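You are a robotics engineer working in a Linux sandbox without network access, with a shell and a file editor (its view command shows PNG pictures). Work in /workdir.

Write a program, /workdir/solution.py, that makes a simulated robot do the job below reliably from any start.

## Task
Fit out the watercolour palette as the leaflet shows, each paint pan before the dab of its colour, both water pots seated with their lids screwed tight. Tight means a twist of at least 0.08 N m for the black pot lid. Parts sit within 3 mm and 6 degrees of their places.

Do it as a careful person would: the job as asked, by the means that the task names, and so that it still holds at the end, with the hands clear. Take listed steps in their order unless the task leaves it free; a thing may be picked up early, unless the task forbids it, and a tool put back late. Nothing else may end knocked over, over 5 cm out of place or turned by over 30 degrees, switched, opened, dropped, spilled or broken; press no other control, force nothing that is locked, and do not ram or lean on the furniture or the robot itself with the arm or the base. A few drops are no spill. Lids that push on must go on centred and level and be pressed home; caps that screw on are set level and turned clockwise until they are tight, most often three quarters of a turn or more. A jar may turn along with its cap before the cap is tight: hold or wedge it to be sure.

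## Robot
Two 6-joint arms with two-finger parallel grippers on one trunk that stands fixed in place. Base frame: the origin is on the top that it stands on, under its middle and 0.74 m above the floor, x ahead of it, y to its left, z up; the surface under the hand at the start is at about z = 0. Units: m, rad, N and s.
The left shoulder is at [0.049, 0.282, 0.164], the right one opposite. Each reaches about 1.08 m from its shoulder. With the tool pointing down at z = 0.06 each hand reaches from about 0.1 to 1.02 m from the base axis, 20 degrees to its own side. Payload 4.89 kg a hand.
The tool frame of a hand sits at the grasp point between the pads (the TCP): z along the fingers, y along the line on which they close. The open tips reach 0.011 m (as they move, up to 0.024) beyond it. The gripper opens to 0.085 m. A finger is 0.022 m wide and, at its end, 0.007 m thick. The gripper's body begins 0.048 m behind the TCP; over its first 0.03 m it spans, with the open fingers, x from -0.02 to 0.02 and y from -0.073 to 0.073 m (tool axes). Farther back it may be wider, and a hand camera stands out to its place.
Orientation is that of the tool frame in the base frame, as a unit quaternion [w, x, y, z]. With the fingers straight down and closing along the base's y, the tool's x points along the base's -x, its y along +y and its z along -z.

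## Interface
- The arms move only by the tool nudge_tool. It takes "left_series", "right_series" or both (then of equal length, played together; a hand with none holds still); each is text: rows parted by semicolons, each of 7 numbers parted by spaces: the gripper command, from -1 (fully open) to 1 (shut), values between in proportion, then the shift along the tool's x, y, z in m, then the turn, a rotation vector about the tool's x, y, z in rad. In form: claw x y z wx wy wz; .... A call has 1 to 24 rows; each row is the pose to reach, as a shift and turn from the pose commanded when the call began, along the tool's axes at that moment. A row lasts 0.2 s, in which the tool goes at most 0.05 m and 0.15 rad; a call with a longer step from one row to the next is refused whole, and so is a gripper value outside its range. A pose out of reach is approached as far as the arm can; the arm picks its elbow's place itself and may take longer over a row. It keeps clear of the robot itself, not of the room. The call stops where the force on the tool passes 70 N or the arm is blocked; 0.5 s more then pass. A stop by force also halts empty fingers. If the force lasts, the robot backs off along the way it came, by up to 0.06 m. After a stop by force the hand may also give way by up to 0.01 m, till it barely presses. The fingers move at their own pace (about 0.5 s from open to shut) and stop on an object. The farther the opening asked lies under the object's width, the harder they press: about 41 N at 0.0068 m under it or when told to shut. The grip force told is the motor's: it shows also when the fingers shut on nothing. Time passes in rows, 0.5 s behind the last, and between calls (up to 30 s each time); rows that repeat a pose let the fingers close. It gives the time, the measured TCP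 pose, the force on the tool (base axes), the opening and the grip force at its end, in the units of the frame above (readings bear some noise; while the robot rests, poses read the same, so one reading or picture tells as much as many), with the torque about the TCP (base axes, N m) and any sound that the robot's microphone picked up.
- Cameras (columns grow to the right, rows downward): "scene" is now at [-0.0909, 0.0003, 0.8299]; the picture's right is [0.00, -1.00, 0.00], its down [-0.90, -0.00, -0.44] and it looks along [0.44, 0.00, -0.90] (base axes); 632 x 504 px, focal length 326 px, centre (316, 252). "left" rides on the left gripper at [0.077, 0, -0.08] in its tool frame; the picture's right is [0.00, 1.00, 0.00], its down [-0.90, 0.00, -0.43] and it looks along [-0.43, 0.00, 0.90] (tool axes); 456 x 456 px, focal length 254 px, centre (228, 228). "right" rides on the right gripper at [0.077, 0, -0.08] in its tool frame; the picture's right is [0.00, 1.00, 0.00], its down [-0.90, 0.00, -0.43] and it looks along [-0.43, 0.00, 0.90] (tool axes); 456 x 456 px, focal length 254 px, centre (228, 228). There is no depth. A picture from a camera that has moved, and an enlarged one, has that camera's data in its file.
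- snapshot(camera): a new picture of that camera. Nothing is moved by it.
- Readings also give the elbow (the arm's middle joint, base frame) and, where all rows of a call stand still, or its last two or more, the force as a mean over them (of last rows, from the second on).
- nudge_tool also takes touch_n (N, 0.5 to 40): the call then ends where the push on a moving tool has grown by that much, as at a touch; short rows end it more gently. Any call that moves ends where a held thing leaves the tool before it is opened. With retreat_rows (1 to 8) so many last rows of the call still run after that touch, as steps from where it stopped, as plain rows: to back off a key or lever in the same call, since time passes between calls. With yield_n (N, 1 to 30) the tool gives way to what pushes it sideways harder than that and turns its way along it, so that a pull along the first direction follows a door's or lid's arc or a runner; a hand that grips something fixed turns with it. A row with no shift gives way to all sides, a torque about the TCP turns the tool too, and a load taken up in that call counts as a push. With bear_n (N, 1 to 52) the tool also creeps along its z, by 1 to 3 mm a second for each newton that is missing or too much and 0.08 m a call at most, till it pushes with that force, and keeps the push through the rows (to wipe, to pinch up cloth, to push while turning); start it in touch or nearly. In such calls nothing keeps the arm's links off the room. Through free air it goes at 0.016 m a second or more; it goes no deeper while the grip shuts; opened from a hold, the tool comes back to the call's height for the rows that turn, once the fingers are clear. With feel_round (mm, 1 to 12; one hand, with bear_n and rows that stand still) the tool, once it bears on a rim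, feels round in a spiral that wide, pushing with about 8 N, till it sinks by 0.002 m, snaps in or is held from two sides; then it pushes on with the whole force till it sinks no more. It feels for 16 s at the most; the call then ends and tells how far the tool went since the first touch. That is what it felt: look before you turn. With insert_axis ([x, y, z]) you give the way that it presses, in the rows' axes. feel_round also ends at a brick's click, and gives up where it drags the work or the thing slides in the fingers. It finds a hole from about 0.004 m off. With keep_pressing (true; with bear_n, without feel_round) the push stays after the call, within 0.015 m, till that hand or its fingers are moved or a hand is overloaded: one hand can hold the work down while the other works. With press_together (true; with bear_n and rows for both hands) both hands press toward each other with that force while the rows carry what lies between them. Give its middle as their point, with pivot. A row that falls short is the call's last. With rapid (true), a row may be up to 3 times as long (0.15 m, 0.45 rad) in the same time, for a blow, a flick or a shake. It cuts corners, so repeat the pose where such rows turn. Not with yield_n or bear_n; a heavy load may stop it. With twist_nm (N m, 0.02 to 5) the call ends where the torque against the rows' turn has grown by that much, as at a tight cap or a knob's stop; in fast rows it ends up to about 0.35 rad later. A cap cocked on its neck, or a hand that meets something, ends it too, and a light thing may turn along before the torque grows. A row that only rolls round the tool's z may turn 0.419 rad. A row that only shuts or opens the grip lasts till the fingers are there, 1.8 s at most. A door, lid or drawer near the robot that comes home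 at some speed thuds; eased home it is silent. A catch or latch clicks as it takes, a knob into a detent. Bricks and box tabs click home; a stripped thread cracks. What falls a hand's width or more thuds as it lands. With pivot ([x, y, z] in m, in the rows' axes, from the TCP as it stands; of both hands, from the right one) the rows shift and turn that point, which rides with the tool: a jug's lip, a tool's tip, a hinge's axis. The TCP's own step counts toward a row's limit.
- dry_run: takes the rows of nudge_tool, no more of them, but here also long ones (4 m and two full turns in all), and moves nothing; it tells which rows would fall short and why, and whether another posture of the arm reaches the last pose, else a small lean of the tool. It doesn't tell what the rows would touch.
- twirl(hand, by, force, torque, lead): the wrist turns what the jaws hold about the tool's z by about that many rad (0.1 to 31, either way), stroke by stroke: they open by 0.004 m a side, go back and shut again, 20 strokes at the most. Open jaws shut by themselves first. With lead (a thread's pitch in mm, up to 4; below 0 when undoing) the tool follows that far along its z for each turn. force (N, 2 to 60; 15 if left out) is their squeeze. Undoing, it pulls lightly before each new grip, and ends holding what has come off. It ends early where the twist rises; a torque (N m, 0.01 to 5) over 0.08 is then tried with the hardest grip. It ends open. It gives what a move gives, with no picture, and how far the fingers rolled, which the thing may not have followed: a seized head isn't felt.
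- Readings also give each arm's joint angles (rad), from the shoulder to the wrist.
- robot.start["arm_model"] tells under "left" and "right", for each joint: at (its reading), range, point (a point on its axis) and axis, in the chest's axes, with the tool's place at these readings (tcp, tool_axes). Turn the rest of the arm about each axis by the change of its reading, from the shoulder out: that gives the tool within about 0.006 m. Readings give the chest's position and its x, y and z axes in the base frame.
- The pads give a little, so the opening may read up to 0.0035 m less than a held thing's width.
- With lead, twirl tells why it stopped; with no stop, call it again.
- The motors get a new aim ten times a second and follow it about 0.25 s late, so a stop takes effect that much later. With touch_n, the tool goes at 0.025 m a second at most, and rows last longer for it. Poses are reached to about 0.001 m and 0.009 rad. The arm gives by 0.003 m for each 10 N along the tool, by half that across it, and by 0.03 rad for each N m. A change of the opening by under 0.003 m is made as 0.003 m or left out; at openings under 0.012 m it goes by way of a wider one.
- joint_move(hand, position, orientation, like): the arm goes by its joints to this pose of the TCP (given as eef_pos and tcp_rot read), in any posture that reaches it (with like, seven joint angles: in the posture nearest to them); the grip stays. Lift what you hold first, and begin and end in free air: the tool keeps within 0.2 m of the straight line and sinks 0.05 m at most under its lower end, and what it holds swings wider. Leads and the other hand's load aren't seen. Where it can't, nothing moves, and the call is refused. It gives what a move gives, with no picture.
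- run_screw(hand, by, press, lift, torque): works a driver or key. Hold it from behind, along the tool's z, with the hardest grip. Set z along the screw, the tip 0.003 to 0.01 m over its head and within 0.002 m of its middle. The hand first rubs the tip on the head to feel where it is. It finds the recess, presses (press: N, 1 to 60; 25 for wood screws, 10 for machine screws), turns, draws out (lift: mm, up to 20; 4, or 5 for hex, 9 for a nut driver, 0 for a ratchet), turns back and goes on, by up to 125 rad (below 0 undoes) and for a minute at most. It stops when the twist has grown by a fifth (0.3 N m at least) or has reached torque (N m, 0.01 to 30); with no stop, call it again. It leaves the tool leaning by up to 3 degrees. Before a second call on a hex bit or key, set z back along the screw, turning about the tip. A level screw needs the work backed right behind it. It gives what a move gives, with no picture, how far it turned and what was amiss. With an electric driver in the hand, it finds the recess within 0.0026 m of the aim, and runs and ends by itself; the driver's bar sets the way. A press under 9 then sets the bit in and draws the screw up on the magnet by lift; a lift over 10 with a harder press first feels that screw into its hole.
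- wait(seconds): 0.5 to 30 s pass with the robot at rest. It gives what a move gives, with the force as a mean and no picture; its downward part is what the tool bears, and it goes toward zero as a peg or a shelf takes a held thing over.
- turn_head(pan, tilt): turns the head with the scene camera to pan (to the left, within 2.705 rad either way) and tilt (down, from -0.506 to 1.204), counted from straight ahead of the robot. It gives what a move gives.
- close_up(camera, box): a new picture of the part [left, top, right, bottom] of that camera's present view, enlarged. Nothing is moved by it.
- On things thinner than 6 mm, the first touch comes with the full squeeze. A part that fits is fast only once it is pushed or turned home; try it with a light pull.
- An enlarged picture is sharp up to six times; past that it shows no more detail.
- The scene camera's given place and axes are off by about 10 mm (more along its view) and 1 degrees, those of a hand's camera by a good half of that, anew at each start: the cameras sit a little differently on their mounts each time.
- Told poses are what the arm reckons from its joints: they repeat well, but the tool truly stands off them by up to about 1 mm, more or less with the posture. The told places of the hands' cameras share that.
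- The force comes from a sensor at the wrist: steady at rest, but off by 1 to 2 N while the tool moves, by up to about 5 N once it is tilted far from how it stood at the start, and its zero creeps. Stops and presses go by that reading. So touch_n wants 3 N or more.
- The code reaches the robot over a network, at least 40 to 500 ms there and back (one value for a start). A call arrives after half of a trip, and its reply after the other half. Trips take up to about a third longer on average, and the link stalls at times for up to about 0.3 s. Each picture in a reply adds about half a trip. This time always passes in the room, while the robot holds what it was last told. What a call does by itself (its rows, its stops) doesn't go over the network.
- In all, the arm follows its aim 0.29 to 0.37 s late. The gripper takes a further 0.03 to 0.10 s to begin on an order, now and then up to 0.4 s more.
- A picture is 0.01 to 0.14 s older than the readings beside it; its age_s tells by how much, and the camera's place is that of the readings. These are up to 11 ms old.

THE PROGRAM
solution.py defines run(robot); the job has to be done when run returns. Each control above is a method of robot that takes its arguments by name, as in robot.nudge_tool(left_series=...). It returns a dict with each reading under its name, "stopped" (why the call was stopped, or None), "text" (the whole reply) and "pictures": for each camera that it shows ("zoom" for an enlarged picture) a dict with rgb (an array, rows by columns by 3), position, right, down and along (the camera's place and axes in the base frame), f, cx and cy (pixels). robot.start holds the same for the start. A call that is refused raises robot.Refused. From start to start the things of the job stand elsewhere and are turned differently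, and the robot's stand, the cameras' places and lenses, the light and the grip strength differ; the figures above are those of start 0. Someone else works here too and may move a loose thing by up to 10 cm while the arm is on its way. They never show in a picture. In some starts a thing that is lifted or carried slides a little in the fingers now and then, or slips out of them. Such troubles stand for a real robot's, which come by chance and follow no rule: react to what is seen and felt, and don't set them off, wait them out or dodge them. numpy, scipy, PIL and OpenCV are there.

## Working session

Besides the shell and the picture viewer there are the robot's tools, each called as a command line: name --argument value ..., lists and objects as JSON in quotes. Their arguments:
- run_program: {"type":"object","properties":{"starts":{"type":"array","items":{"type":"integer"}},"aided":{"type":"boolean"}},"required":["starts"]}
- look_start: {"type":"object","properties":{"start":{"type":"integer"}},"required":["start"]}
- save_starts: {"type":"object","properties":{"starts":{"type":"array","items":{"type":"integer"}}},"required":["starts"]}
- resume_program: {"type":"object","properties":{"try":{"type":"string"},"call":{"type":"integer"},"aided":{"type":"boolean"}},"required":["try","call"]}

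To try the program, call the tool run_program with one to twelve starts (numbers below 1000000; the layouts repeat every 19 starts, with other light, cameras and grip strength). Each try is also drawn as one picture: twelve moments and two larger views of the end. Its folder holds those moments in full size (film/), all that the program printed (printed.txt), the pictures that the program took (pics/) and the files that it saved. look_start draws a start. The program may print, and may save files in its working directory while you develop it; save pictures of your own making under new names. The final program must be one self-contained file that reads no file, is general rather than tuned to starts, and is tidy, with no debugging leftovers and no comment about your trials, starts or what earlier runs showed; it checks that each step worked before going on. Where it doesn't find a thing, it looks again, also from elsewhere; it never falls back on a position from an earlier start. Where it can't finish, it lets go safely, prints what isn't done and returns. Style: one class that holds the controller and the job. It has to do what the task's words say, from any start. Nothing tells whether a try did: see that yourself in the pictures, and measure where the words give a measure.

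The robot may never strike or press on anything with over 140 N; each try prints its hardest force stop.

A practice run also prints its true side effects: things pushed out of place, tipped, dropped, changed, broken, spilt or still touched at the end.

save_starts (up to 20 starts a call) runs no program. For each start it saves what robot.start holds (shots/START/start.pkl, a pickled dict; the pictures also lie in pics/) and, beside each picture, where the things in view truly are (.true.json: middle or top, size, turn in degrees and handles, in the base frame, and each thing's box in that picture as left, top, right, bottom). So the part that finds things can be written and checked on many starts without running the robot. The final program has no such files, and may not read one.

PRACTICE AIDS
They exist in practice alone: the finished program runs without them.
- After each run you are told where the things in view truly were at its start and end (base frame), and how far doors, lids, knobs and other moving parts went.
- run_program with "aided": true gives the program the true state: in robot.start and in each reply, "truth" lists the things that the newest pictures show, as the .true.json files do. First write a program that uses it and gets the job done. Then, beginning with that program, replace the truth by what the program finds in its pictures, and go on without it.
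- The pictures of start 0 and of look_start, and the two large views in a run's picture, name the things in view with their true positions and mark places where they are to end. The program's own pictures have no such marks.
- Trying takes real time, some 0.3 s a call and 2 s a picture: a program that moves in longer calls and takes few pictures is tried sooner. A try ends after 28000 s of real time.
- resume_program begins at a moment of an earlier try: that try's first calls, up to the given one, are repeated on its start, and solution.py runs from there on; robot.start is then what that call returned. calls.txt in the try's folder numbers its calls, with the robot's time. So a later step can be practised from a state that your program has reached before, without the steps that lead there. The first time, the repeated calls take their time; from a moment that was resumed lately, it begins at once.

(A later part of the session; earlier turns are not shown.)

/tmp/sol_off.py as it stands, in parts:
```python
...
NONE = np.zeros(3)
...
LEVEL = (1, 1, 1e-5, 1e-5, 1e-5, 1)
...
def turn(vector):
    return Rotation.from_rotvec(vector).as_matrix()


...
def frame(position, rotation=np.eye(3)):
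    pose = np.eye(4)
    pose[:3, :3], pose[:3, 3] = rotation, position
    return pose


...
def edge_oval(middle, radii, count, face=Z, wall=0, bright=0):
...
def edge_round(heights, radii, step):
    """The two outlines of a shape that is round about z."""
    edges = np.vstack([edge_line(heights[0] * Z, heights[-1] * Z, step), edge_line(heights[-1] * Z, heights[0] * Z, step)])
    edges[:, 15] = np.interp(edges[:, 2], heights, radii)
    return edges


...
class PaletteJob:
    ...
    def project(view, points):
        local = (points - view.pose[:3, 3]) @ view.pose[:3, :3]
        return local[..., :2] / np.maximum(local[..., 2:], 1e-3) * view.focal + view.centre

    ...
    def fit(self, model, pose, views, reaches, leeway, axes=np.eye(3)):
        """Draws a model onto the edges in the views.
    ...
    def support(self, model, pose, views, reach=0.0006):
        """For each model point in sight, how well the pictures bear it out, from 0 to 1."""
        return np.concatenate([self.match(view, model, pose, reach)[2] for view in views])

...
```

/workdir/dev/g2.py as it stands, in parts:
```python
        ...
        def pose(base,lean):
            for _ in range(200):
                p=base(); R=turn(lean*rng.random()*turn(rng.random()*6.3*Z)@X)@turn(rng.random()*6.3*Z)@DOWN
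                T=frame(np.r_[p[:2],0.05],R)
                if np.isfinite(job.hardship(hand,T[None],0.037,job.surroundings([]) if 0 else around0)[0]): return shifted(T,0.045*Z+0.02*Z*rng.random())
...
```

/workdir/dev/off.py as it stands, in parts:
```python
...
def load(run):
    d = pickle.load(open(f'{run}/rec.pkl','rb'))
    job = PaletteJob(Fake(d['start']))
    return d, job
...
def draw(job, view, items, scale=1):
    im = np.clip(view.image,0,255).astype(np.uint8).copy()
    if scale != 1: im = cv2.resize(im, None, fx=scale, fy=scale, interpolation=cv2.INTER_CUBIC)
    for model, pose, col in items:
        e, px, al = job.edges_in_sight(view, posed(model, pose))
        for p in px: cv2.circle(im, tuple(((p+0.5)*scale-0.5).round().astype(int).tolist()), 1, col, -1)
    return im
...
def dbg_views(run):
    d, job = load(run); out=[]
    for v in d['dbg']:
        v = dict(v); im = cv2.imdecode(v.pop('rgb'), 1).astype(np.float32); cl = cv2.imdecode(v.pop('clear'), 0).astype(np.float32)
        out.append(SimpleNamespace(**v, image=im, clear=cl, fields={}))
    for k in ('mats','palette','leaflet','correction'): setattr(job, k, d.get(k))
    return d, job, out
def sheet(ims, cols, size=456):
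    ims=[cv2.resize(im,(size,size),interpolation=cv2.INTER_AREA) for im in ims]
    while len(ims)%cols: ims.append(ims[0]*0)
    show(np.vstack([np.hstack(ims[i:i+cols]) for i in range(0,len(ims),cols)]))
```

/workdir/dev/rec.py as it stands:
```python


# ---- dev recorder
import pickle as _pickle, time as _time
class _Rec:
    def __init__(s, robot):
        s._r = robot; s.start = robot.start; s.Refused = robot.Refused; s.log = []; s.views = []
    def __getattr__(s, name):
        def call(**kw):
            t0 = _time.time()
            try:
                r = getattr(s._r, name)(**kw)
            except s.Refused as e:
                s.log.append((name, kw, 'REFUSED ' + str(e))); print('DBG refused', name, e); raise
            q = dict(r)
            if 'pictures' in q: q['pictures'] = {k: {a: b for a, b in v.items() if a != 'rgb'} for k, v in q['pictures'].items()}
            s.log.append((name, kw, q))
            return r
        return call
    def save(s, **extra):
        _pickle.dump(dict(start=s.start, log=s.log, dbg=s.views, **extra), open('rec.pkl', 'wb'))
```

```bash
cd /workdir; cat src/60_handle.py; cat src/70_job.py
```

```text
    # ----------------------------------------------------------------- handling

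    @staticmethod
    def straight(start, end, step):
        """Rows along a short straight way."""
        turning = turn_vector(end[:3, :3] @ start[:3, :3].T)
        count = int(max(np.linalg.norm((end - start)[:3, 3]) / step, np.linalg.norm(turning) / 0.12)) + 1
        shares = np.arange(1, count + 1) / count
        return [frame(start[:3, 3] + share * (end - start)[:3, 3], turn(share * turning) @ start[:3, :3]) for share in shares]

    @staticmethod
    def upward(tool):
        """The steepest way up that keeps between the fingers what is between them."""
        return unit(Z - tool[:3, 1] * tool[2, 1])

    def rise(self, hand):
        start = self.aim[hand]
        clear = shifted(start, 0.012 * self.upward(start))
        self.play(hand, self.straight(start, clear, 0.007) + self.straight(clear, shifted(start, HOVER * self.upward(start)), 0.018))

    def descend(self, hand, goal, up):
        """Goes over a pose and down to it, or to a touch. Returns how far short of the pose it ended."""
        above = shifted(goal, max((self.aim[hand] - goal)[:3, 3] @ up, 0) * up)
        self.play(hand, self.straight(self.aim[hand], above, 0.02) + self.straight(above, goal, 0.005), touch_n=5)
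        return (self.measured(hand) - goal)[:3, 3] @ up

    def set_fingers(self, hand, opening):
        self.play(hand, [self.aim[hand]] * 2, max(opening, 0))

    def holds(self, hand, width):
        return width - 0.004 < self.reading[f"{hand}_gripper_width"] < width + 0.002

    def close_view(self, hand, kind, pose, margin):
        """An enlarged picture of a part and a margin around it."""
        return self.photo(hand, carry(pose, grid([-1, 1], [-1, 1], [-1, 1]) * (SIZE[kind] / 2 + margin)))

    def look_again(self, hand, part):
        """Checks from close by that a part is about where it was, and notes where exactly."""
        self.settle(hand)
        kind, reach = part.kind, 0.012
        views, model = [self.hide_fingers(self.close_view(hand, kind, part.pose, reach))], self.showing(kind, part.pose)
        yaws = [0] if kind in ("lid", "dish") and part.pose[2, 2] > 0.99 else span(0.3, 0.1)
        guesses = [frame(part.pose[:3, 3], turn(yaw * Z) @ part.pose[:3, :3]) for yaw in yaws]
        guesses = self.search(model[::2], guesses, grid(span(reach, 0.0015), span(reach, 0.0015), [0]), views, 0.001)
        in_pocket = kind in POCKETED and self.over_palette(part.pose[:3, 3])
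        leeway = [0.005, 0.005, 0.002, 0.15, 0.15, 0.2] if in_pocket else [0.005, 0.005, 0.0005, 0.015, 0.015, 0.2]
        guesses = [part.pose] + guesses[:2]
        if in_pocket and kind == "pan":
            guesses += [shifted(part.pose, 0.002 * Z) @ frame(NONE, turn(0.26 * axis)) for axis in (X, -X, Y, -Y)]
        poses = [self.fit(model, pose, views, (0.002, 0.002, 0.0015, 0.001, 0.0006), leeway) for pose in guesses]
        best = max((self.judged(kind, pose, views) for pose in poses), key=lambda sighting: sighting.evidence)
        if best.agreement < (0.85 if in_pocket and kind == "pan" else 0.6) or best.evidence < 0.08:
            return False
        if kind == "pan" and best.pose[2, 2] > 0.7 and not part.tints + best.tints:
            return False
        part.pose = self.aligned(kind, best.pose, part.pose)
        part.tints += best.tints
        return True

    def pick(self, part, move, slot):
        """Takes a part for a slot as planned. Returns whether the hand holds it; if not, what is known of it is brought up to date."""
        hand, planned, known = move.hand, part.pose @ move.grip, bool(part.tints)
        if not self.go(hand, shifted(planned, HOVER * self.upward(planned)), move.width + GRIP_PLAY):
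            self.failures.append((hand, planned))
            return False
        if not self.look_again(hand, part) and part.doubts < 2:
            part.doubts += 1
            self.survey_about(part)
            return False
        tool = part.pose @ move.grip
        if np.any(np.greater(gap(tool, planned), (0.004, 0.1))) or bool(part.tints) != known or self.part_for(slot) is not part:
            return False
        if not self.in_reach(hand, [tool], move.width + GRIP_PLAY):
            self.failures.append((hand, tool))
            return False
        if self.descend(hand, tool, self.upward(tool)) < 0.003:
            self.set_fingers(hand, move.width - SQUEEZE)
            if self.holds(hand, move.width):
                self.load = SimpleNamespace(hand=hand, part=part, grip=move.grip, width=move.width, setbacks=0)
                self.rise(hand)
                return self.still_held()
            self.set_fingers(hand, move.width + GRIP_PLAY)
        self.rise(hand)
        self.failures.append((hand, tool))
        self.phantoms.append(part.pose)
        self.forget(part)
        self.survey_about(part)
        return False

    def still_held(self):
        """Whether the hand still holds its load. If it has slipped out, looks where it went."""
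        load = self.load
        if self.holds(load.hand, load.width):
            return True
        self.settle(load.hand)
        if self.reading[f"{load.hand}_gripper_width"] > max(load.width - SQUEEZE, 0) + 0.003:
            self.let_go()
        else:
            load.part.pose, self.load = self.aim[load.hand] @ inverse(load.grip), None
            self.forget(load.part)
            self.survey_about(load.part)
        return False

    def look_in_hand(self):
        """Measures how the held part sits between the fingers. Returns whether it could.

        One view tells little about distance, so a slide along the fingers is believed sooner than one across them.
        """
        load, kind = self.load, self.load.part.kind
        view = self.close_view(load.hand, kind, self.aim[load.hand] @ inverse(load.grip), 0.01)
        view.opening = load.width + 0.004
        views, model, axes = [self.hide_fingers(view)], self.models[kind], view.tool[:3, :3]
        expected = view.tool @ inverse(load.grip)
        pitched = [frame(expected[:3, 3], turn(pitch * axes[:, 1]) @ expected[:3, :3]) for pitch in span(0.48, 0.06)]
        poses, scores = [], []
        for sideways, handicap in ((0, 0), (0.01, 0.12)):
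            shifts = grid(span(sideways, 0.001), [0], span(0.01, 0.001)) @ axes.T
            leeway = [0.0001 + 0.3 * sideways, 0.001, 0.002, 0.015, 0.08, 0.015]
            for guess in [expected] + self.search(model[::2], pitched, shifts, views, 0.0007)[:2]:
                poses.append(self.fit(model, guess, views, (0.0015, 0.001, 0.0006, 0.0004), leeway, axes))
                scores.append(self.agreement(model, poses[-1], views, 0.0004) - handicap + 0.04 * (guess is expected))
        if max(scores) < 0.4:
            return False
        load.grip = inverse(self.aligned(kind, poses[np.argmax(scores)], expected)) @ view.tool
        return True

    def look_at_palette(self, hand):
        """Measures the palette's pose from where the hand stands. Returns whether it was about where it was thought."""
        view, parts = self.hide_fingers(self.photo(hand)), self.parts
        if self.load:
            parts = self.others(self.load.part) + [SimpleNamespace(kind=self.load.part.kind, pose=view.tool @ inverse(self.load.grip))]
        return self.follow_palette(hand, self.without([view], parts))

    def push_down(self, hand, **options):
        self.play(hand, [self.aim[hand]] * 5, bear_n=SEATING_PUSH, insert_axis=(-self.aim[hand][2, :3]).tolist(), **options)
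        self.settle(hand)

    def press_in(self, hand, tool, rim):
        """Lowers the load to where it bears, and feels for its pocket if that is on the rim. Returns whether it got down to the pose."""
        if self.descend(hand, shifted(tool, 0.013 * Z), Z) > 0.003:
            return False
        self.settle(hand)
        self.descend(hand, shifted(tool, -0.003 * Z), Z)
        if rim:
            self.push_down(hand)
            if (self.measured(hand) - tool)[2, 3] > rim:
                self.push_down(hand, feel_round=3)
        return (self.measured(hand) - tool)[2, 3] < max(rim or 0, 0.0025)

    def release(self):
        """Opens the fingers and takes the hand up. Returns the pose that the part was let go in."""
        hand, pose = self.load.hand, self.measured(self.load.hand) @ inverse(self.load.grip)
        self.load = None
        self.set_fingers(hand, self.reading[f"{hand}_gripper_width"] + GRIP_PLAY)
        self.rise(hand)
        return pose

    def put(self, move):
        """Brings the load to the goal of a move and checks how it sits. After a setback it is still held."""
        load, part, palette = self.load, self.load.part, self.palette
        hand, bottom = load.hand, carry(move.goal, self.outline(part.kind))[:, 2].min()
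        there = self.go(hand, shifted(move.goal @ load.grip, max(TALLEST_PART + 0.008 - bottom, 0.022) * Z))
        if not self.still_held():
            return
        load.setbacks += 1
        if not there:
            self.failures.append((hand, move.goal @ load.grip))
            return
        self.settle(hand)
        before = load.grip
        self.look_in_hand()
        if move.slot and not self.look_at_palette(hand):
            return
        if np.any(np.greater(gap(load.grip, before), (0.005, 0.12))) and load.setbacks < 3:
            return
        goal = self.palette @ inverse(palette) @ move.goal if move.slot else move.goal
        seated = self.press_in(hand, goal @ load.grip, move.slot and RIM_HEIGHT.get(part.kind))
        if not self.still_held():
            return
        if move.slot and not seated:
            self.rise(hand)
            return
        goal = shifted(goal, (self.release() - goal)[:3, 3] * (1, 1, 0))
        part.pose, part.doubts = goal if move.slot else self.come_to_rest(part.kind, goal), 0
        if not self.look_again(hand, part):
            self.forget(part)
            self.survey_about(part)
        elif move.slot:
            self.look_at_palette(hand)

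    def let_go(self):
        """Sets the load down gently, at a free spot if the hand can get there."""
        hand, part = self.load.hand, self.load.part
        for spot in self.free_spots(part, self.aim[hand][:3, 3]):
            if self.go(hand, frame(spot + 0.11 * Z, self.aim[hand][:3, :3])):
                break
        self.descend(hand, shifted(self.aim[hand], -self.aim[hand][2, 3] * Z), Z)
        part.pose = self.release()
        self.forget(part)
        self.survey_about(part)

    # ----------------------------------------------------------------- the lids

    def plan_stroke(self, lid, slot):
        """A hand and the tool pose from which it can best turn a lid through one stroke, or None."""
        around, width = self.surroundings(self.others(lid, slot.base.part)), SIZE["lid"][0]
        position = np.r_[lid.pose[:2, 3], self.landing_of(slot)[2, 3] - GRIP_DEPTHS["lid"][0] + self.tip_length(width)]
        angles = np.arange(0, STROKE + LAST_STEP * LAST_STEPS + 0.2, 0.2)
        for hand in sorted(SIDE, key=self.parked.get):
            starts = [frame(position, turn(yaw * Z) @ DOWN) for yaw in np.radians(range(0, 360, 20))]
            strokes = [np.array([self.rolled(start, angle) for angle in angles]) for start in starts]
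            costs = [self.hardship(hand, stroke, width, around).sum() for stroke in strokes]
            for best in np.argsort(costs)[:6]:
                if np.isfinite(costs[best]) and self.go(hand, shifted(starts[best], HOVER * Z), width + GRIP_PLAY):
                    if self.in_reach(hand, strokes[best], width):
                        return hand, starts[best]
        return None

    @staticmethod
    def rolled(tool, angle):
        return tool @ frame(NONE, turn(angle * Z))

    def tighten(self, hand, zero):
        """Turns on in small steps while the twist rises. Returns whether it rose far enough."""
        for step in range(LAST_STEPS):
            self.play(hand, [self.rolled(self.aim[hand], LAST_STEP)] * 2)
            twist = self.reading[f"{hand}_ft_torque"][2] - zero
            if twist > TIGHT_TWIST:
                return True
            if step > 2 and twist < 0.035:
                break
        return False

    def screw(self, lid, slot):
        """Screws down a lid that rests on its pot. Returns whether it is down and tight; if not, it is left loose."""
        found = self.plan_stroke(lid, slot)
        if not found:
            return False
        (hand, start), width = found, SIZE["lid"][0]
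        self.settle(hand)
        first, tight = start[2, 3], False
        for _ in range(int(1.6 * THREAD_TRAVEL / THREAD_PITCH * 2 * np.pi / STROKE) + 1):
            if self.descend(hand, start, Z) > 0.003:
                break
            zero = self.reading[f"{hand}_ft_torque"][2]
            self.set_fingers(hand, width - SQUEEZE)
            if not self.holds(hand, width):
                break
            level = self.measured(hand)[2, 3]
            rows = [self.rolled(self.aim[hand], angle) for angle in np.arange(1, STROKE / STROKE_ROW + 1) * STROKE_ROW]
            stopped = self.play(hand, rows, bear_n=4, twist_nm=0.05)
            self.aim[hand] = self.measured(hand)
            if stopped or self.reading[f"{hand}_ft_torque"][2] - zero > 0.05:
                tight = self.tighten(hand, zero)
            start = shifted(start, (self.measured(hand)[2, 3] - level) * Z)
            if tight:
                break
            self.set_fingers(hand, width + GRIP_PLAY)
            self.play(hand, self.straight(self.measured(hand), shifted(start, 0.001 * Z), 0.01))
            self.settle(hand)
        done = tight and first - start[2, 3] > THREAD_TRAVEL - 0.002
        if not done and (tight or first - start[2, 3] > 0.001):
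            self.unscrew(hand)
        self.set_fingers(hand, width + GRIP_PLAY)
        self.rise(hand)
        return done

    def unscrew(self, hand):
        turns = THREAD_TRAVEL / THREAD_PITCH + 0.2
        self.reading.update(self.robot.twirl(hand=hand, by=-2 * np.pi * turns, force=20, lead=-1000 * THREAD_PITCH))
        self.aim[hand] = self.measured(hand)

    # ------------------------------------------------------------------ the job

    @staticmethod
    def mismatch(part, slot):
        """How unlike a pan's paint and a dab are. Hue counts more than brightness, which sheen changes."""
        if not part.tints:
            return 1
        paint, dab = (tint / max(tint.max(), 1) for tint in (np.median(part.tints, axis=0), slot.tint))
        return np.sum((paint - dab - 0.67 * np.mean(paint - dab)) ** 2)

    def part_for(self, slot):
        """The loose part that belongs in a slot, or first of all a pan whose paint has yet to be seen."""
        loose = [part for part in self.parts if part.kind == slot.kind and part.colour == slot.colour and not self.slot_of(part)]
        if slot.kind != "pan" or not loose:
            return min(loose, key=lambda part: gap(part.pose, self.place_of(slot))[0], default=None)
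        unseen = [part for part in loose if not part.tints]
        if unseen and slot.tries < MOST_TRIES - 4:
            return unseen[0]
        empty = [other for other in self.slots if other.kind == "pan" and not other.part]
        costs = [[self.mismatch(part, other) for part in loose] for other in empty]
        return next((loose[column] for row, column in zip(*linear_sum_assignment(costs)) if empty[row] is slot), None)

    def advance(self, slot):
        """Takes the next step toward filling a slot."""
        if slot.kind in self.missing():
            self.search_table(slot.kind)
        part = self.load.part if self.load else self.part_for(slot)
        if part is None:
            slot.tries = MOST_TRIES
            return
        if not self.load and self.near(part.kind, part.pose, self.landing_of(slot), 1.5 if part.kind == "lid" else 1):
            if not slot.loose or self.screw(part, slot):
                part.pose = self.aligned(part.kind, self.place_of(slot), part.pose)
                slot.part, slot.loose, self.failures = part, False, []
                return
        move = self.plan(part, slot)
        if move and (self.load or self.pick(part, move, slot)):
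            self.put(move)
        elif not move and self.load:
            self.let_go()
        elif not move:
            self.failures = []
            self.survey_about(part)

    def next_slot(self):
        """The first slot in the leaflet's order that is still to be filled."""
        return next((slot for slot in self.slots
                     if not slot.part and slot.tries < MOST_TRIES and (not slot.base or slot.base.part)), None)

    def work(self):
        if not any(self.find_furnishings(pan, tilt) for pan, tilt in ((0, 1.1), (0.15, 1.0), (-0.15, 1.2))):
            self.slots = []
            return
        self.survey_mat("right", ("pot", "lid", "dish", "brush"))
        self.survey_mat("left", ("pan",))
        while self.next_slot():
            while slot := self.next_slot():
                slot.tries += 1
                self.advance(slot)
                if self.load and slot.tries >= MOST_TRIES:
                    self.let_go()
            self.survey(self.palette[:3, 3], 0.18)

    def finish(self):
        """Takes the hands clear and tells how far the job got."""
        if self.load:
            self.let_go()
        if not self.slots:
            print("Not done: the palette was not found.")
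            return
        for hand in SIDE:
            if not self.parked[hand] and not self.park(hand):
                self.rise(hand)
        undone = [slot.name for slot in self.slots if not slot.part]
        print(f"Not done: {', '.join(undone)}." if undone else "The palette is fitted out.")


def run(robot):
    job = PaletteJob(robot)
    try:
        job.work()
    except robot.Refused as refusal:
        print(f"The robot refused a call: {refusal}")
    job.finish()
```

```bash
cd /workdir; cat dev/l3.py; cat dev/off.py; cat dev/v.py; cat dev/build.sh; cat dev/chk.py; ls runs | tail -15; ls -la /tmp/lids.pkl
```

```text
exec(open('/workdir/dev/off.py').read())
cases=pickle.load(open('/tmp/lids.pkl','rb')); d,job=load('runs/018_start0')
def model(zt,rt,zb,rb,rs): return np.vstack([edge_oval(zt*Z,rt,48,Z,1),edge_oval(zb*Z,rb,48,-Z,1),edge_round((-0.0075,0.0065),(rs,rs),0.003)])
def miss(m,pose,views):
    out=[]
    for v in views:
        pts,pl,w=job.match(v,m,pose,0.0012)
        if not len(pts): continue
        e=((pts-v.pose[:3,3])*pl).sum(1); rad=unit((pts-pose[:3,3])*(1,1,0)); out.append(np.c_[e,(pl*rad).sum(1),pl[:,2],w])
    return np.vstack(out)
P=[0.0072,0.018,-0.0073,0.0182,0.0188]
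for it in range(3):
    m=model(*P); R=[[],[],[]]; free=[]
    for run,p,st,near in cases:
        q=job.fit(m,p,st,(0.003,0.002,0.001,0.001),LEVEL); f=job.fit(m,q,st,(0.003,0.002,0.0015,0.001),[0.005,0.005,0.002,0.1,0.1,0.2])
        free.append([np.degrees(angle_between(f[:3,2],Z)),f[2,3]*1000,job.agreement(m,f,st,0.0008),job.agreement(m,q,st,0.0008)])
        for k,part in enumerate((m[:48],m[48:96],m[96:])): R[k].append(miss(part,q,st))
    print(np.array(P)*1000,'free fit tilt,z,ag,ag level',np.mean(free,0),np.min(free,0)[2:])
    S=[]
    for k in range(3):
        r=np.vstack(R[k]); w=r[:,3]/(1+(r[:,0]/0.0005)**2); A=r[:,1:3] if k<2 else r[:,1:2]
        S.append(-np.linalg.solve((A.T*w)@A+np.eye(A.shape[1])*0.01,(A.T*w)@r[:,0])); print('  ',k,len(r),r[:,3].mean().round(2),S[-1]*1000)
    P=[P[0]+S[0][1],P[1]+S[0][0],P[2]+S[1][1],P[3]+S[1][0],P[4]+S[2][0]]
"""offline helpers: build the class from src, load recorded runs"""
import glob, json, pickle, os, sys, time
import numpy as np, cv2
from PIL import Image
np.set_printoptions(suppress=True, precision=4, linewidth=200)
_src = ''.join(open(f).read() for f in sorted(glob.glob('/workdir/src/*.py')))
open('/tmp/sol_off.py','w').write(_src)
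exec(compile(_src, '/tmp/sol_off.py', 'exec'), globals())
class Fake:
    class Refused(Exception): pass
    def __init__(s, start): s.start = start
def load(run):
    d = pickle.load(open(f'{run}/rec.pkl','rb'))
    job = PaletteJob(Fake(d['start']))
    return d, job
def pic(path):
    j = json.load(open(path.replace('.png','.json')))
    j['rgb'] = np.array(Image.open(path).convert('RGB'))
    return j
def draw(job, view, items, scale=1):
    im = np.clip(view.image,0,255).astype(np.uint8).copy()
    if scale != 1: im = cv2.resize(im, None, fx=scale, fy=scale, interpolation=cv2.INTER_CUBIC)
    for model, pose, col in items:
        e, px, al = job.edges_in_sight(view, posed(model, pose))
        for p in px: cv2.circle(im, tuple(((p+0.5)*scale-0.5).round().astype(int).tolist()), 1, col, -1)
    return im
def show(im, path='/tmp/v.png'):
    Image.fromarray(im).save(path)
RUNS = {s: (glob.glob(f'/workdir/runs/010_start{s}') or glob.glob(f'/workdir/runs/009_start{s}') or glob.glob(f'/workdir/runs/008_start{s}'))[0] for s in range(19)}
def truth_of(d):
    out = []
    for r in [d['start']] + [r for _,_,r in d['log'] if isinstance(r, dict)]:
        for t in r.get('truth', []):
            if ('board' in t['name'] or 'leaflet' in t['name']): continue
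            if not any(o['name']==t['name'] and np.linalg.norm(np.subtract(o['centre'], t['centre']))<0.01 for o in out): out.append(t)
    return out
def survey(s):
    d, job = load(RUNS[s])
    job.palette, job.mats, job.leaflet, job.correction = d['palette'], d['mats'], d['leaflet'], d['correction']
    views = {}
    for hand in SIDE:
        views[hand] = []
        for v in d['views'][hand]:
            v = dict(v); im = cv2.imdecode(v.pop('rgb'), 1).astype(np.float32)
            n = im.shape[0]//2
            def jj(a, b, ax):
                g = np.median((a.take(-3, ax)+1)/(b.take(2, ax)+1)); m=(1+g)/2
                return np.concatenate([a/m, b*g/m], ax).astype(np.float32)
            im = jj(jj(im[:n,:n], im[:n,n:], 1), jj(im[n:,:n], im[n:,n:], 1), 0)
            view = SimpleNamespace(**v, image=im, fields={}, clear=np.ones(im.shape[:2], np.float32))
            views[hand].append(job.hide_fingers(view))
    return job, views, truth_of(d)
def dbg_views(run):
    d, job = load(run); out=[]
    for v in d['dbg']:
        v = dict(v); im = cv2.imdecode(v.pop('rgb'), 1).astype(np.float32); cl = cv2.imdecode(v.pop('clear'), 0).astype(np.float32)
        out.append(SimpleNamespace(**v, image=im, clear=cl, fields={}))
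    for k in ('mats','palette','leaflet','correction'): setattr(job, k, d.get(k))
    return d, job, out
def sheet(ims, cols, size=456):
    ims=[cv2.resize(im,(size,size),interpolation=cv2.INTER_AREA) for im in ims]
    while len(ims)%cols: ims.append(ims[0]*0)
    show(np.vstack([np.hstack(ims[i:i+cols]) for i in range(0,len(ims),cols)]))
# usage: v.py run cols size [call numbers or tags]
exec(open('/workdir/dev/off.py').read())
d, job, vs = dbg_views(sys.argv[1]); sel=sys.argv[4:]
ims=[]
for v in vs:
    if not sel or str(v.call) in sel or v.tag in sel:
        im = draw(job, v, [(job.models[k][::2], p, (0,255,0)) for k,p in v.items or []])
        im[(v.clear<0.5)&((np.indices(v.clear.shape).sum(0)%8)==0)] = (255,0,255)
        cv2.putText(im, f'{v.call} {v.tag}', (5,20), 0, 0.7, (255,255,0), 2); ims.append(im)
sheet(ims, int(sys.argv[2]), int(sys.argv[3]))
#!/bin/bash
cd /workdir
if [ "$1" = final ]; then cat src/*.py > solution.py; else cat src/*.py dev/rec.py dev/x2.py $2 > solution.py; fi
python -c "import py_compile; py_compile.compile('solution.py', doraise=True)" && wc -l solution.py
# end-state check of dev runs: truth for pans and pots, refit in the last views for lids, brushes and dishes
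exec(open('/workdir/dev/off.py').read())
import re
NAMES='yellow orange red pink purple blue teal green beige brown grey black'.split()
for run in sys.argv[1:]:
    run=run.replace('runs/',''); d,job,vs=dbg_views('runs/'+run); job.make_slots([])
    tr=[r['truth'] for _,_,r in d['log'] if isinstance(r,dict) and r.get('truth')]
    last={}
    for T in tr[-30:]:
        for t in T: last[t['name']]=t
    pal=last['studio palette']; P=frame(pal['centre'][:2]+[0.02],turn(np.radians(pal['yaw'])*Z)); p0=next(t for t in d['start']['truth'] if 'palette' in t['name'])
    e=[np.linalg.norm(np.array(last[n+' paint pan']['centre'])-(P@s.place)[:3,3])*1000 for n,s in zip(NAMES,job.slots)]
    tilt=max(last[n+' paint pan']['tilt'] for n in NAMES)
    views=[v for v in vs if v.tag=='stock'][-3:]; out=[]
    for s in job.slots[14:]:
        place=job.place_of(s); m=job.showing(s.kind,place)
        q=job.fit(m,place,views,(0.003,0.002,0.0015,0.001),[0.005,0.005,0.003,0.1,0.1,0.1]); g=gap(job.aligned(s.kind,q,place),place)
        out.append(f"{s.kind[0]}{g[0]*1000:.1f}/{np.degrees(g[1]):.0f}"+('' if job.agreement(m,q,views,0.0008)>0.7 else '?'))
    log=open(f'runs/{run}/log.txt').read()
    c={k:len(re.findall(k,log)) for k in ('FEEL','press FAILED','holds FAILED','again FAILED','go FAILED','screw FAILED','palette FAILED','held FAILED','NONE','STOP','SOUND')}
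    print(run,f"pans {max(e):.1f} tilt {tilt} pal {np.linalg.norm(np.subtract(pal['centre'],p0['centre']))*1000:.0f}",' '.join(out),'maxtries',max(s.tries for s in d['slots']),{k.replace(' FAILED',''):v for k,v in c.items() if v})
018_start14
018_start16
018_start17
018_start18
018_start9
019_start100
019_start101
019_start102
019_start103
019_start104
019_start105
019_start106
019_start107
019_start108
019_start109
-rw-r--r-- 1 agent agent 148869872 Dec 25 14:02 /tmp/lids.pkl
```

```bash
cd /workdir; export OMP_NUM_THREADS=1 OPENBLAS_NUM_THREADS=1; cat dev/l2.py; cat src/50_plan.py
```

```text
exec(open('/workdir/dev/off.py').read())
cases=[]
for run in sorted(glob.glob('runs/01[89]_*')):
    d,job,vs=dbg_views(run); st=[v for v in vs if v.tag=='stock'][:3]
    for k,p in st[0].items:
        if k=='lid' and abs(p[2,2])>0.99 and abs(p[2,3]-0.0165)<0.002:
            near=[v for v in vs if v.tag=='again' and v.items[0][0]=='lid' and gap(v.items[0][1],p)[0]<0.004][:1]
            def crop(v):
                c=job.project(v,p[:3,3]); s=int(0.04*v.focal/np.linalg.norm(p[:3,3]-v.pose[:3,3])); a=np.maximum(c.astype(int)-s,0)
                w=SimpleNamespace(**vars(v)); w.image=v.image[a[1]:a[1]+2*s,a[0]:a[0]+2*s].copy(); w.clear=v.clear[a[1]:a[1]+2*s,a[0]:a[0]+2*s].copy(); w.centre=v.centre-a; w.items=None; return w
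            cases.append((run,frame((*p[:2,3],0.0165)),[crop(v) for v in st],[crop(v) for v in near]))
pickle.dump(cases,open('/tmp/lids.pkl','wb')); print(len(cases))

    # ----------------------------------------------------------------- planning

    def possible_grips(self, kind):
        """Ways to hold a part, in sets of equal width and firmness: tool poses in the part's frame, and their flaws."""
        half = SIZE[kind] / 2
        if kind == "pan":
            axes, core = [(Y, 0), (X, 0.4), (Z, 0.8)], grid(*(span(0.9 * extent, 0.0015) for extent in half))
        elif kind == "pot":
            axes, core = [(Y, 0), (X, 0)], grid(span(0.01, 0.002), span(0.01, 0.002), np.arange(-0.016, 0.007, 0.0015))
        elif kind == "brush":
            axes, core = [(turn(roll * X) @ Y, 0) for roll in span(0.5, 0.25)], grid(span(0.008, 0.002), [0], span(0.004, 0.001))
        else:
            axes, core = [(turn(yaw * Z) @ Y, 0) for yaw in np.radians(range(0, 180, 15))], grid([0], [0], span(half[2], 0.0005))
            axes += [(Z, 1.0)] if kind == "lid" else []
        sets, asides = {}, (0, -0.005, 0.005, -0.0085, 0.0085, -0.012, 0.012) if kind == "pan" else (0, -0.005, 0.005)
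        for (axis, flaw), way in itertools.product(axes, (1, -1)):
            width = 2 * half[1] if kind in ("lid", "dish", "brush") and axis[2] < 0.9 else 2 * half @ axis
            first = unit(np.cross(np.cross(Z, axis), axis)) if axis[2] < 0.9 else X
            for pitch in np.radians(range(-50, 51, 10) if kind == "brush" else range(-180, 180, 10)):
                approach = turn(pitch * axis) @ first
                rotation = np.c_[np.cross(way * axis, approach), way * axis, approach]
                local = core @ rotation
                for aside, depth in itertools.product(asides, GRIP_DEPTHS[kind]):
                    cover = np.mean((np.abs(local[:, 0] - aside) < 0.0095) & (local[:, 2] < depth))
                    firm = cover > (0.3 if abs(aside) < 0.006 else 0.15) and depth > (0.003 if kind == "brush" else -0.002)
                    if cover > 0.03:
                        grip = frame(rotation @ (aside, 0, depth - self.tip_length(width)), rotation)
                        weakness = 2 * (1 - cover) + 20 * abs(aside) if firm else 0.2 / cover
                        sets.setdefault((round(width, 4), firm), []).append((grip, flaw + weakness))
        return [SimpleNamespace(width=width, firm=firm, poses=np.array([grip for grip, _ in grips]),
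                                flaws=np.array([flaw for _, flaw in grips])) for (width, firm), grips in sets.items()]

    def surroundings(self, parts):
        """Height maps widened by the margins that the fingers and the hand need, and by ampler ones."""
        heights = self.height_map(parts)
        return [self.widened(heights, margin) for margin in (0.002, 0.004, 0.010)]

    def hardship(self, hand, tools, width, surroundings):
        """For each tool pose, how awkward it is to hold something of a width there; infinite where it can't be done."""
        tight, medium, ample = surroundings
        cost = np.full(len(tools), np.inf)
        lean = np.arccos(np.clip(-tools[:, 2, 2], -1, 1))
        raised = tools.copy()
        raised[:, 2, 3] += HOVER
        index = np.flatnonzero((lean < 1.2) & self.posture(hand, tools).fine & self.posture(hand, raised).fine)
        fingers, body = (np.vstack(points) for points in zip(self.hand_points(width), self.hand_points(width + GRIP_PLAY)))
        for heights, points, least in ((tight, fingers, 0.0012), (medium, body, 0.003)):
            index = index[self.headroom(heights, tools[index], points) > least]
        if not len(index):
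            return cost
        room = np.minimum(*(self.elbow_room(hand, poses[index], width + GRIP_PLAY) for poses in (tools, raised)))
        cost[index] = (lean[index] ** 2 + 0.02 * self.posture(hand, tools[index]).roll ** 2
                       + np.where(room > 0.003, 0.5 * (room < 0.012), np.inf)
                       + 0.6 * (self.headroom(medium, tools[index], fingers) < 0.0012)
                       + 0.5 * (self.headroom(ample, tools[index], body) < 0.008))
        return cost

    def shunned(self, hand, tools):
        """Which of the tool poses resemble one that the arm has failed to get to."""
        like = np.zeros(len(tools), bool)
        for other, pose in self.failures:
            if other == hand:
                near = np.linalg.norm(tools[:, :3, 3] - pose[:3, 3], axis=1) < 0.02
                like |= near & ((tools[:, :3, :3] * pose[:3, :3]).sum((1, 2)) > 1 + 2 * np.cos(0.2))
        return like

    def takings(self, hand, kind, pose, surroundings, firm=True):
        """The firm or else the slight grips by which a hand can take a part at a pose, with their costs."""
        sets = []
        for grips in (grips for grips in self.grips[kind] if grips.firm == firm):
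            tools = pose @ grips.poses
            costs = grips.flaws + 0.5 * self.hardship(hand, tools, grips.width, surroundings)
            usable = np.isfinite(costs) & ~self.shunned(hand, tools)
            sets.append(SimpleNamespace(width=grips.width, poses=grips.poses[usable], costs=costs[usable]))
        return sets

    def best_move(self, hand, takings, goals, surroundings, most_lean):
        """The best way to bring a part to one of the goals without changing the grip, or None."""
        best = None
        for grips, goal in itertools.product(takings, goals):
            tools = goal @ grips.poses
            index = np.flatnonzero((-tools[:, 2, 2] > np.cos(most_lean)) & (grips.costs < (best.cost if best else np.inf)))
            index = index[~self.shunned(hand, tools[index])]
            costs = grips.costs[index] + self.hardship(hand, tools[index], grips.width, surroundings)
            if costs.min(initial=np.inf) < (best.cost if best else np.inf):
                best = SimpleNamespace(hand=hand, goal=goal, grip=grips.poses[index[costs.argmin()]], width=grips.width,
                                       cost=costs.min(), slot=None)
        return best

    def place_of(self, slot):
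        """The pose that a part has when it sits in a slot."""
        return self.palette @ slot.place

    def landing_of(self, slot):
        """The pose in which a part is set into a slot: a lid rests higher until it is screwed down."""
        return shifted(self.place_of(slot), THREAD_TRAVEL * slot.loose * Z)

    def free_spots(self, part, near):
        """A few level places on or by the mats with room around them, the best first."""
        heights = self.height_map(self.others(part))
        room = 0.5 * np.linalg.norm(SIZE[part.kind][:2]) + 0.008
        level = self.widened(heights, room) + self.widened(-heights, room) < 0.001
        free = cv2.distanceTransform((heights < MAT_TOP + 0.001).astype(np.uint8), cv2.DIST_L2, 3) * MAP_CELL
        spots = np.vstack([carry(mat, grid(span(0.18, 0.01), span(0.18, 0.01), [0])) for mat in self.mats.values()])
        rows, columns = self.cells(spots).T
        spots[:, 2] = heights[rows, columns]
        reach = np.min([np.linalg.norm((spots - ARM_BASE * (1, side, 1))[:, :2], axis=1) for side in SIDE.values()], axis=0)
        merit = np.minimum(free[rows, columns], 0.08) - 0.1 * np.linalg.norm(spots - near, axis=1) - np.maximum(0.3 - reach, 0)
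        merit[~level[rows, columns] | (spots[:, 2] > MAT_TOP + 0.001)] = -np.inf
        chosen = []
        while len(chosen) < 5 and np.isfinite(merit.max()):
            chosen.append(spots[merit.argmax()])
            merit[np.linalg.norm(spots - chosen[-1], axis=1) < 0.07] = -np.inf
        return chosen

    def standing(self, kind, spot, rotation):
        """The pose of a part that touches the level of a spot."""
        return frame(spot - (self.outline(kind) @ rotation[2]).min() * Z, rotation)

    def come_to_rest(self, kind, pose):
        """The pose that a part takes when it is let go, upright if it leans only a little."""
        if pose[2, 2] < 0.7:
            return pose
        spot = np.r_[pose[:2, 3], carry(pose, self.outline(kind))[:, 2].min()]
        return self.standing(kind, spot, turn(swing(pose[:3, 2], Z)) @ pose[:3, :3])

    def stages(self, kind, spot, tilt):
        """Poses in which a part can be set down at a spot, at any yaw and tilted either way."""
        tilts = [tilt * way * axis for way in (1, -1) for axis in ((X, Y) if kind == "pan" else (Y,))] if tilt else [NONE]
        return [self.standing(kind, spot, turn(yaw * Z) @ turn(tilt)) for yaw in np.radians(range(0, 360, 30)) for tilt in tilts]

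    def plan(self, part, slot):
        """The next move that brings a part nearer its slot: into it, or to where it can be taken better."""
        kind, load = part.kind, self.load
        hands = ["left", "right"] if kind == "pan" else ["right", "left"]
        around = self.surroundings(self.others(part))
        at_slot = self.surroundings(self.others(part, slot.base and slot.base.part))
        count = {"pan": 2, "pot": 4, "brush": 1}.get(kind, 12)
        goals = [self.landing_of(slot) @ frame(NONE, turn(2 * np.pi * k / count * Z)) for k in range(count)]
        ready = part.pose[2, 2] > 0.7 and (kind != "pan" or part.tints) and not (load and load.setbacks > 2)
        tilts = [0, 0.3, 0.55] * int(part.pose[2, 2] > -0.7) + [np.pi / 2] * int(part.pose[2, 2] < 0.7)

        def into_slot(hand, takings):
            return self.best_move(hand, takings, goals, at_slot, 0.7 if kind == "brush" else 0.45)

        for firm, hand in [(True, load.hand)] if load else itertools.product((True, False), hands):
            if load:
                takings = [SimpleNamespace(width=load.width, poses=load.grip[None], costs=np.zeros(1))]
            else:
                takings = self.takings(hand, kind, part.pose, around, firm)
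            if not any(len(grips.costs) for grips in takings):
                continue
            move = ready and firm and into_slot(hand, takings)
            if move:
                move.slot = slot
                return move
            for tilt, spot in itertools.product(tilts, self.free_spots(part, part.pose[:3, 3])):
                moves = [self.best_move(hand, takings, [stage], around, 1.15) for stage in self.stages(kind, spot, tilt)]
                for move in sorted(filter(None, moves), key=lambda move: move.cost)[:3]:
                    rest = self.come_to_rest(kind, move.goal)
                    if rest[2, 2] < 0.7 or any(into_slot(other, self.takings(other, kind, rest, around)) for other in hands):
                        return move
        return None
```

```bash
cd /workdir; export OMP_NUM_THREADS=1 OPENBLAS_NUM_THREADS=1; python - <<'E'
exec(open('/workdir/dev/off.py').read())
d,job,vs=dbg_views('runs/019_start108')
print([(v.call,v.tag) for v in vs if v.call>500 and v.call<620])
E
grep -nE "lid" runs/019_start108/log.txt | cut -c1-220 | head -60
```

```text
[(531, 'again'), (539, 'held'), (546, 'again'), (553, 'stock'), (561, 'stock'), (568, 'stock'), (572, 'again'), (580, 'held'), (581, 'palette'), (594, 'held'), (595, 'palette'), (607, 'held'), (608, 'palette')]
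4:   64 #60 STOCK [ 0.33 -0.34  0.01] r0.22 views 3 cpu 17 gone [] new 8 ['lid@[ 209 -227   15] tilt 176 ag 0.92 ev 0.29'] missing {'pan': 12}
131:  593 #467 PLAN lid of water pot 1 try 1 lid@[ 280 -231   16] tilt 2 right cost 0.52 w 0.037 lean 2/0 
141:  695 #527 PLAN lid of water pot 2 try 1 lid@[ 209 -227   15] tilt 176 right cost 2.46 w 0.037 lean 47/40 STAGE [ 0.35 -0.25  0.03] tilt 90
147:  732 #568 STOCK [ 0.35 -0.25  0.01] r0.13 views 3 cpu 5 gone [] new 1 ['lid@[ 328 -239   17] tilt 3 ag 0.77 ev 0.23'] missing {}
148:  732 #568 PLAN lid of water pot 2 try 2 lid@[ 328 -239   17] tilt 3 right cost 0.52 w 0.037 lean 3/0 
155:  779 #590 PLAN lid of water pot 2 try 3 lid@[ 326 -238   17] tilt 3 right cost 0.00 w 0.037 lean 4/1 
161:  808 #603 PLAN lid of water pot 2 try 4 lid@[ 326 -238   17] tilt 3 right cost 0.00 w 0.037 lean 4/1 
167:  839 #617 PLAN lid of water pot 2 try 5 lid@[ 326 -238   17] tilt 3 right cost 0.00 w 0.037 lean 3/1 STAGE [ 0.35 -0.25  0.02] tilt 0
171:  854 #629 PLAN lid of water pot 2 try 6 lid@[ 351 -251   17] tilt 1 right cost 0.52 w 0.037 lean 1/0 
178:  894 #651 PLAN lid of water pot 2 try 7 lid@[ 351 -252   17] tilt 1 right cost 0.00 w 0.037 lean 1/0 
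184:  924 #664 PLAN lid of water pot 2 try 8 lid@[ 351 -252   17] tilt 1 right cost 0.00 w 0.037 lean 1/1 
190:  954 #678 PLAN lid of water pot 2 try 9 lid@[ 351 -252   17] tilt 1 right cost 0.00 w 0.037 lean 0/1 STAGE [ 0.35 -0.25  0.02] tilt 0
194:  968 #689 PLAN lid of water pot 2 try 10 lid@[ 351 -252   17] tilt 1 right cost 0.52 w 0.037 lean 1/0 
201: 1009 #711 PLAN lid of water pot 2 try 11 lid@[ 351 -252   17] tilt 1 right cost 0.00 w 0.037 lean 1/1 
207: 1038 #724 PLAN lid of water pot 2 try 12 lid@[ 351 -252   17] tilt 1 right cost 0.00 w 0.037 lean 0/1 
213: 1069 #738 PLAN lid of water pot 2 try 13 lid@[ 351 -252   17] tilt 1 right cost 0.00 w 0.037 lean 0/1 STAGE [ 0.35 -0.25  0.02] tilt 0
217: 1082 #749 PLAN lid of water pot 2 try 14 lid@[ 351 -251   17] tilt 1 right cost 0.52 w 0.037 lean 1/0 
224: 1124 #772 PLAN lid of water pot 2 try 15 lid@[ 351 -252   17] tilt 1 right cost 0.00 w 0.037 lean 1/0 
230: 1154 #786 PLAN lid of water pot 2 try 16 lid@[ 351 -252   17] tilt 1 right cost 0.00 w 0.037 lean 1/0 
236: 1186 #801 PLAN lid of water pot 2 try 17 lid@[ 351 -252   17] tilt 1 right cost 0.00 w 0.037 lean 1/1 STAGE [ 0.35 -0.25  0.02] tilt 0
240: 1200 #813 PLAN lid of water pot 2 try 18 lid@[ 351 -251   17] tilt 1 right cost 0.52 w 0.037 lean 1/0 
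247: 1241 #835 PLAN lid of water pot 2 try 19 lid@[ 351 -251   17] tilt 1 right cost 0.00 w 0.037 lean 1/1 
253: 1270 #848 PLAN lid of water pot 2 try 20 lid@[ 351 -251   17] tilt 1 right cost 0.00 w 0.037 lean 0/1 
259: 1300 #861 PLAN lid of water pot 2 try 21 lid@[ 351 -251   17] tilt 1 right cost 0.00 w 0.037 lean 0/2 STAGE [ 0.35 -0.25  0.02] tilt 0
263: 1314 #873 PLAN lid of water pot 2 try 22 lid@[ 350 -252   17] tilt 1 right cost 0.52 w 0.037 lean 1/0 
270: 1354 #894 PLAN lid of water pot 2 try 23 lid@[ 350 -252   17] tilt 1 right cost 0.00 w 0.037 lean 1/1 
276: 1384 #908 PLAN lid of water pot 2 try 24 lid@[ 350 -252   17] tilt 1 right cost 0.00 w 0.037 lean 0/1 
283: 1439 #950 STOCK [0.38 0.22 0.01] r0.13 views 3 cpu 1 gone [] new 1 ['lid@[379 215  15] tilt 5 ag 0.82 ev 0.26'] missing {}
```

```bash
cd /workdir; export OMP_NUM_THREADS=1 OPENBLAS_NUM_THREADS=1; cat > dev/l4.py <<'E'
exec(open('/workdir/dev/off.py').read())
cases=pickle.load(open('/tmp/lids.pkl','rb')); d,job,vs=dbg_views('runs/019_start108')
def model(zt,rt,zb,rb,rs): return np.vstack([edge_oval(zt*Z,rt,48,Z,1),edge_oval(zb*Z,rb,48,-Z,1),edge_round((-0.0075,0.0065),(rs,rs),0.003)])
m=model(0.0079,0.0178,-0.0069,0.0186,0.0189)
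flip=frame(NONE,turn(np.pi*Y))
over=[]
st=[v for v in vs if v.tag=='stock' and 550<v.call<570]
over.append((frame((0.328,-0.239,0.0165)),st))
for v in vs:
    if v.tag=='again' and v.call>570 and v.items[0][0]=='lid' and v.items[0][1][2,3]<0.02: over.append((frame((*v.items[0][1][:2,3],0.0165)),[v]))
print(len(over))
for r in (0.0148,0.0151,0.0154,0.0157,0.016):
  mouth=edge_oval(-0.0073*Z,r,48,-Z)
  o=[];u=[]
  for p,views in over:
    q=job.fit(m,p@flip,views,(0.003,0.002,0.001,0.001),LEVEL); o.append(job.support(mouth,q,views,0.0008).mean())
  for run,p,st,near in cases:
    for views in (st,near):
      if views:
        q=job.fit(m,p@flip,views,(0.003,0.002,0.001,0.001),LEVEL); u.append(job.support(mouth,q,views,0.0008).mean())
  print(r,'over',np.round(o,2),'\n   up',np.percentile(u,[50,90,100]).round(2))
ims=[]
mouth=edge_oval(-0.0073*Z,0.0154,48,-Z)
for p,views in over[:4]:
    q=job.fit(m,p@flip,views,(0.003,0.002,0.001,0.001),LEVEL)
    for v in views:
        im=draw(job,v,[(m,q,(0,255,0)),(mouth,q,(255,0,0))],3); c=(job.project(v,q[:3,3])*3).astype(int); s=int(3*0.03*v.focal/np.linalg.norm(q[:3,3]-v.pose[:3,3]))
        ims.append(im[max(c[1]-s,0):c[1]+s,max(c[0]-s,0):c[0]+s])
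sheet(ims,3,450)
E
python dev/l4.py
```

```text
12
0.0148 over [0.74 0.91 0.84 0.9  0.9  0.87 0.87 0.89 0.85 0.86 0.85 0.86] 
   up [0.16 0.33 0.44]
0.0151 over [0.67 0.92 0.91 0.9  0.9  0.88 0.9  0.89 0.9  0.87 0.9  0.88] 
   up [0.15 0.32 0.44]
0.0154 over [0.63 0.93 0.91 0.92 0.93 0.94 0.91 0.91 0.89 0.93 0.9  0.9 ] 
   up [0.15 0.32 0.45]
0.0157 over [0.62 0.88 0.9  0.87 0.91 0.89 0.91 0.87 0.91 0.87 0.91 0.87] 
   up [0.16 0.33 0.46]
0.016 over [0.76 0.89 0.9  0.87 0.85 0.86 0.91 0.85 0.9  0.86 0.91 0.87] 
   up [0.21 0.46 0.55]
```

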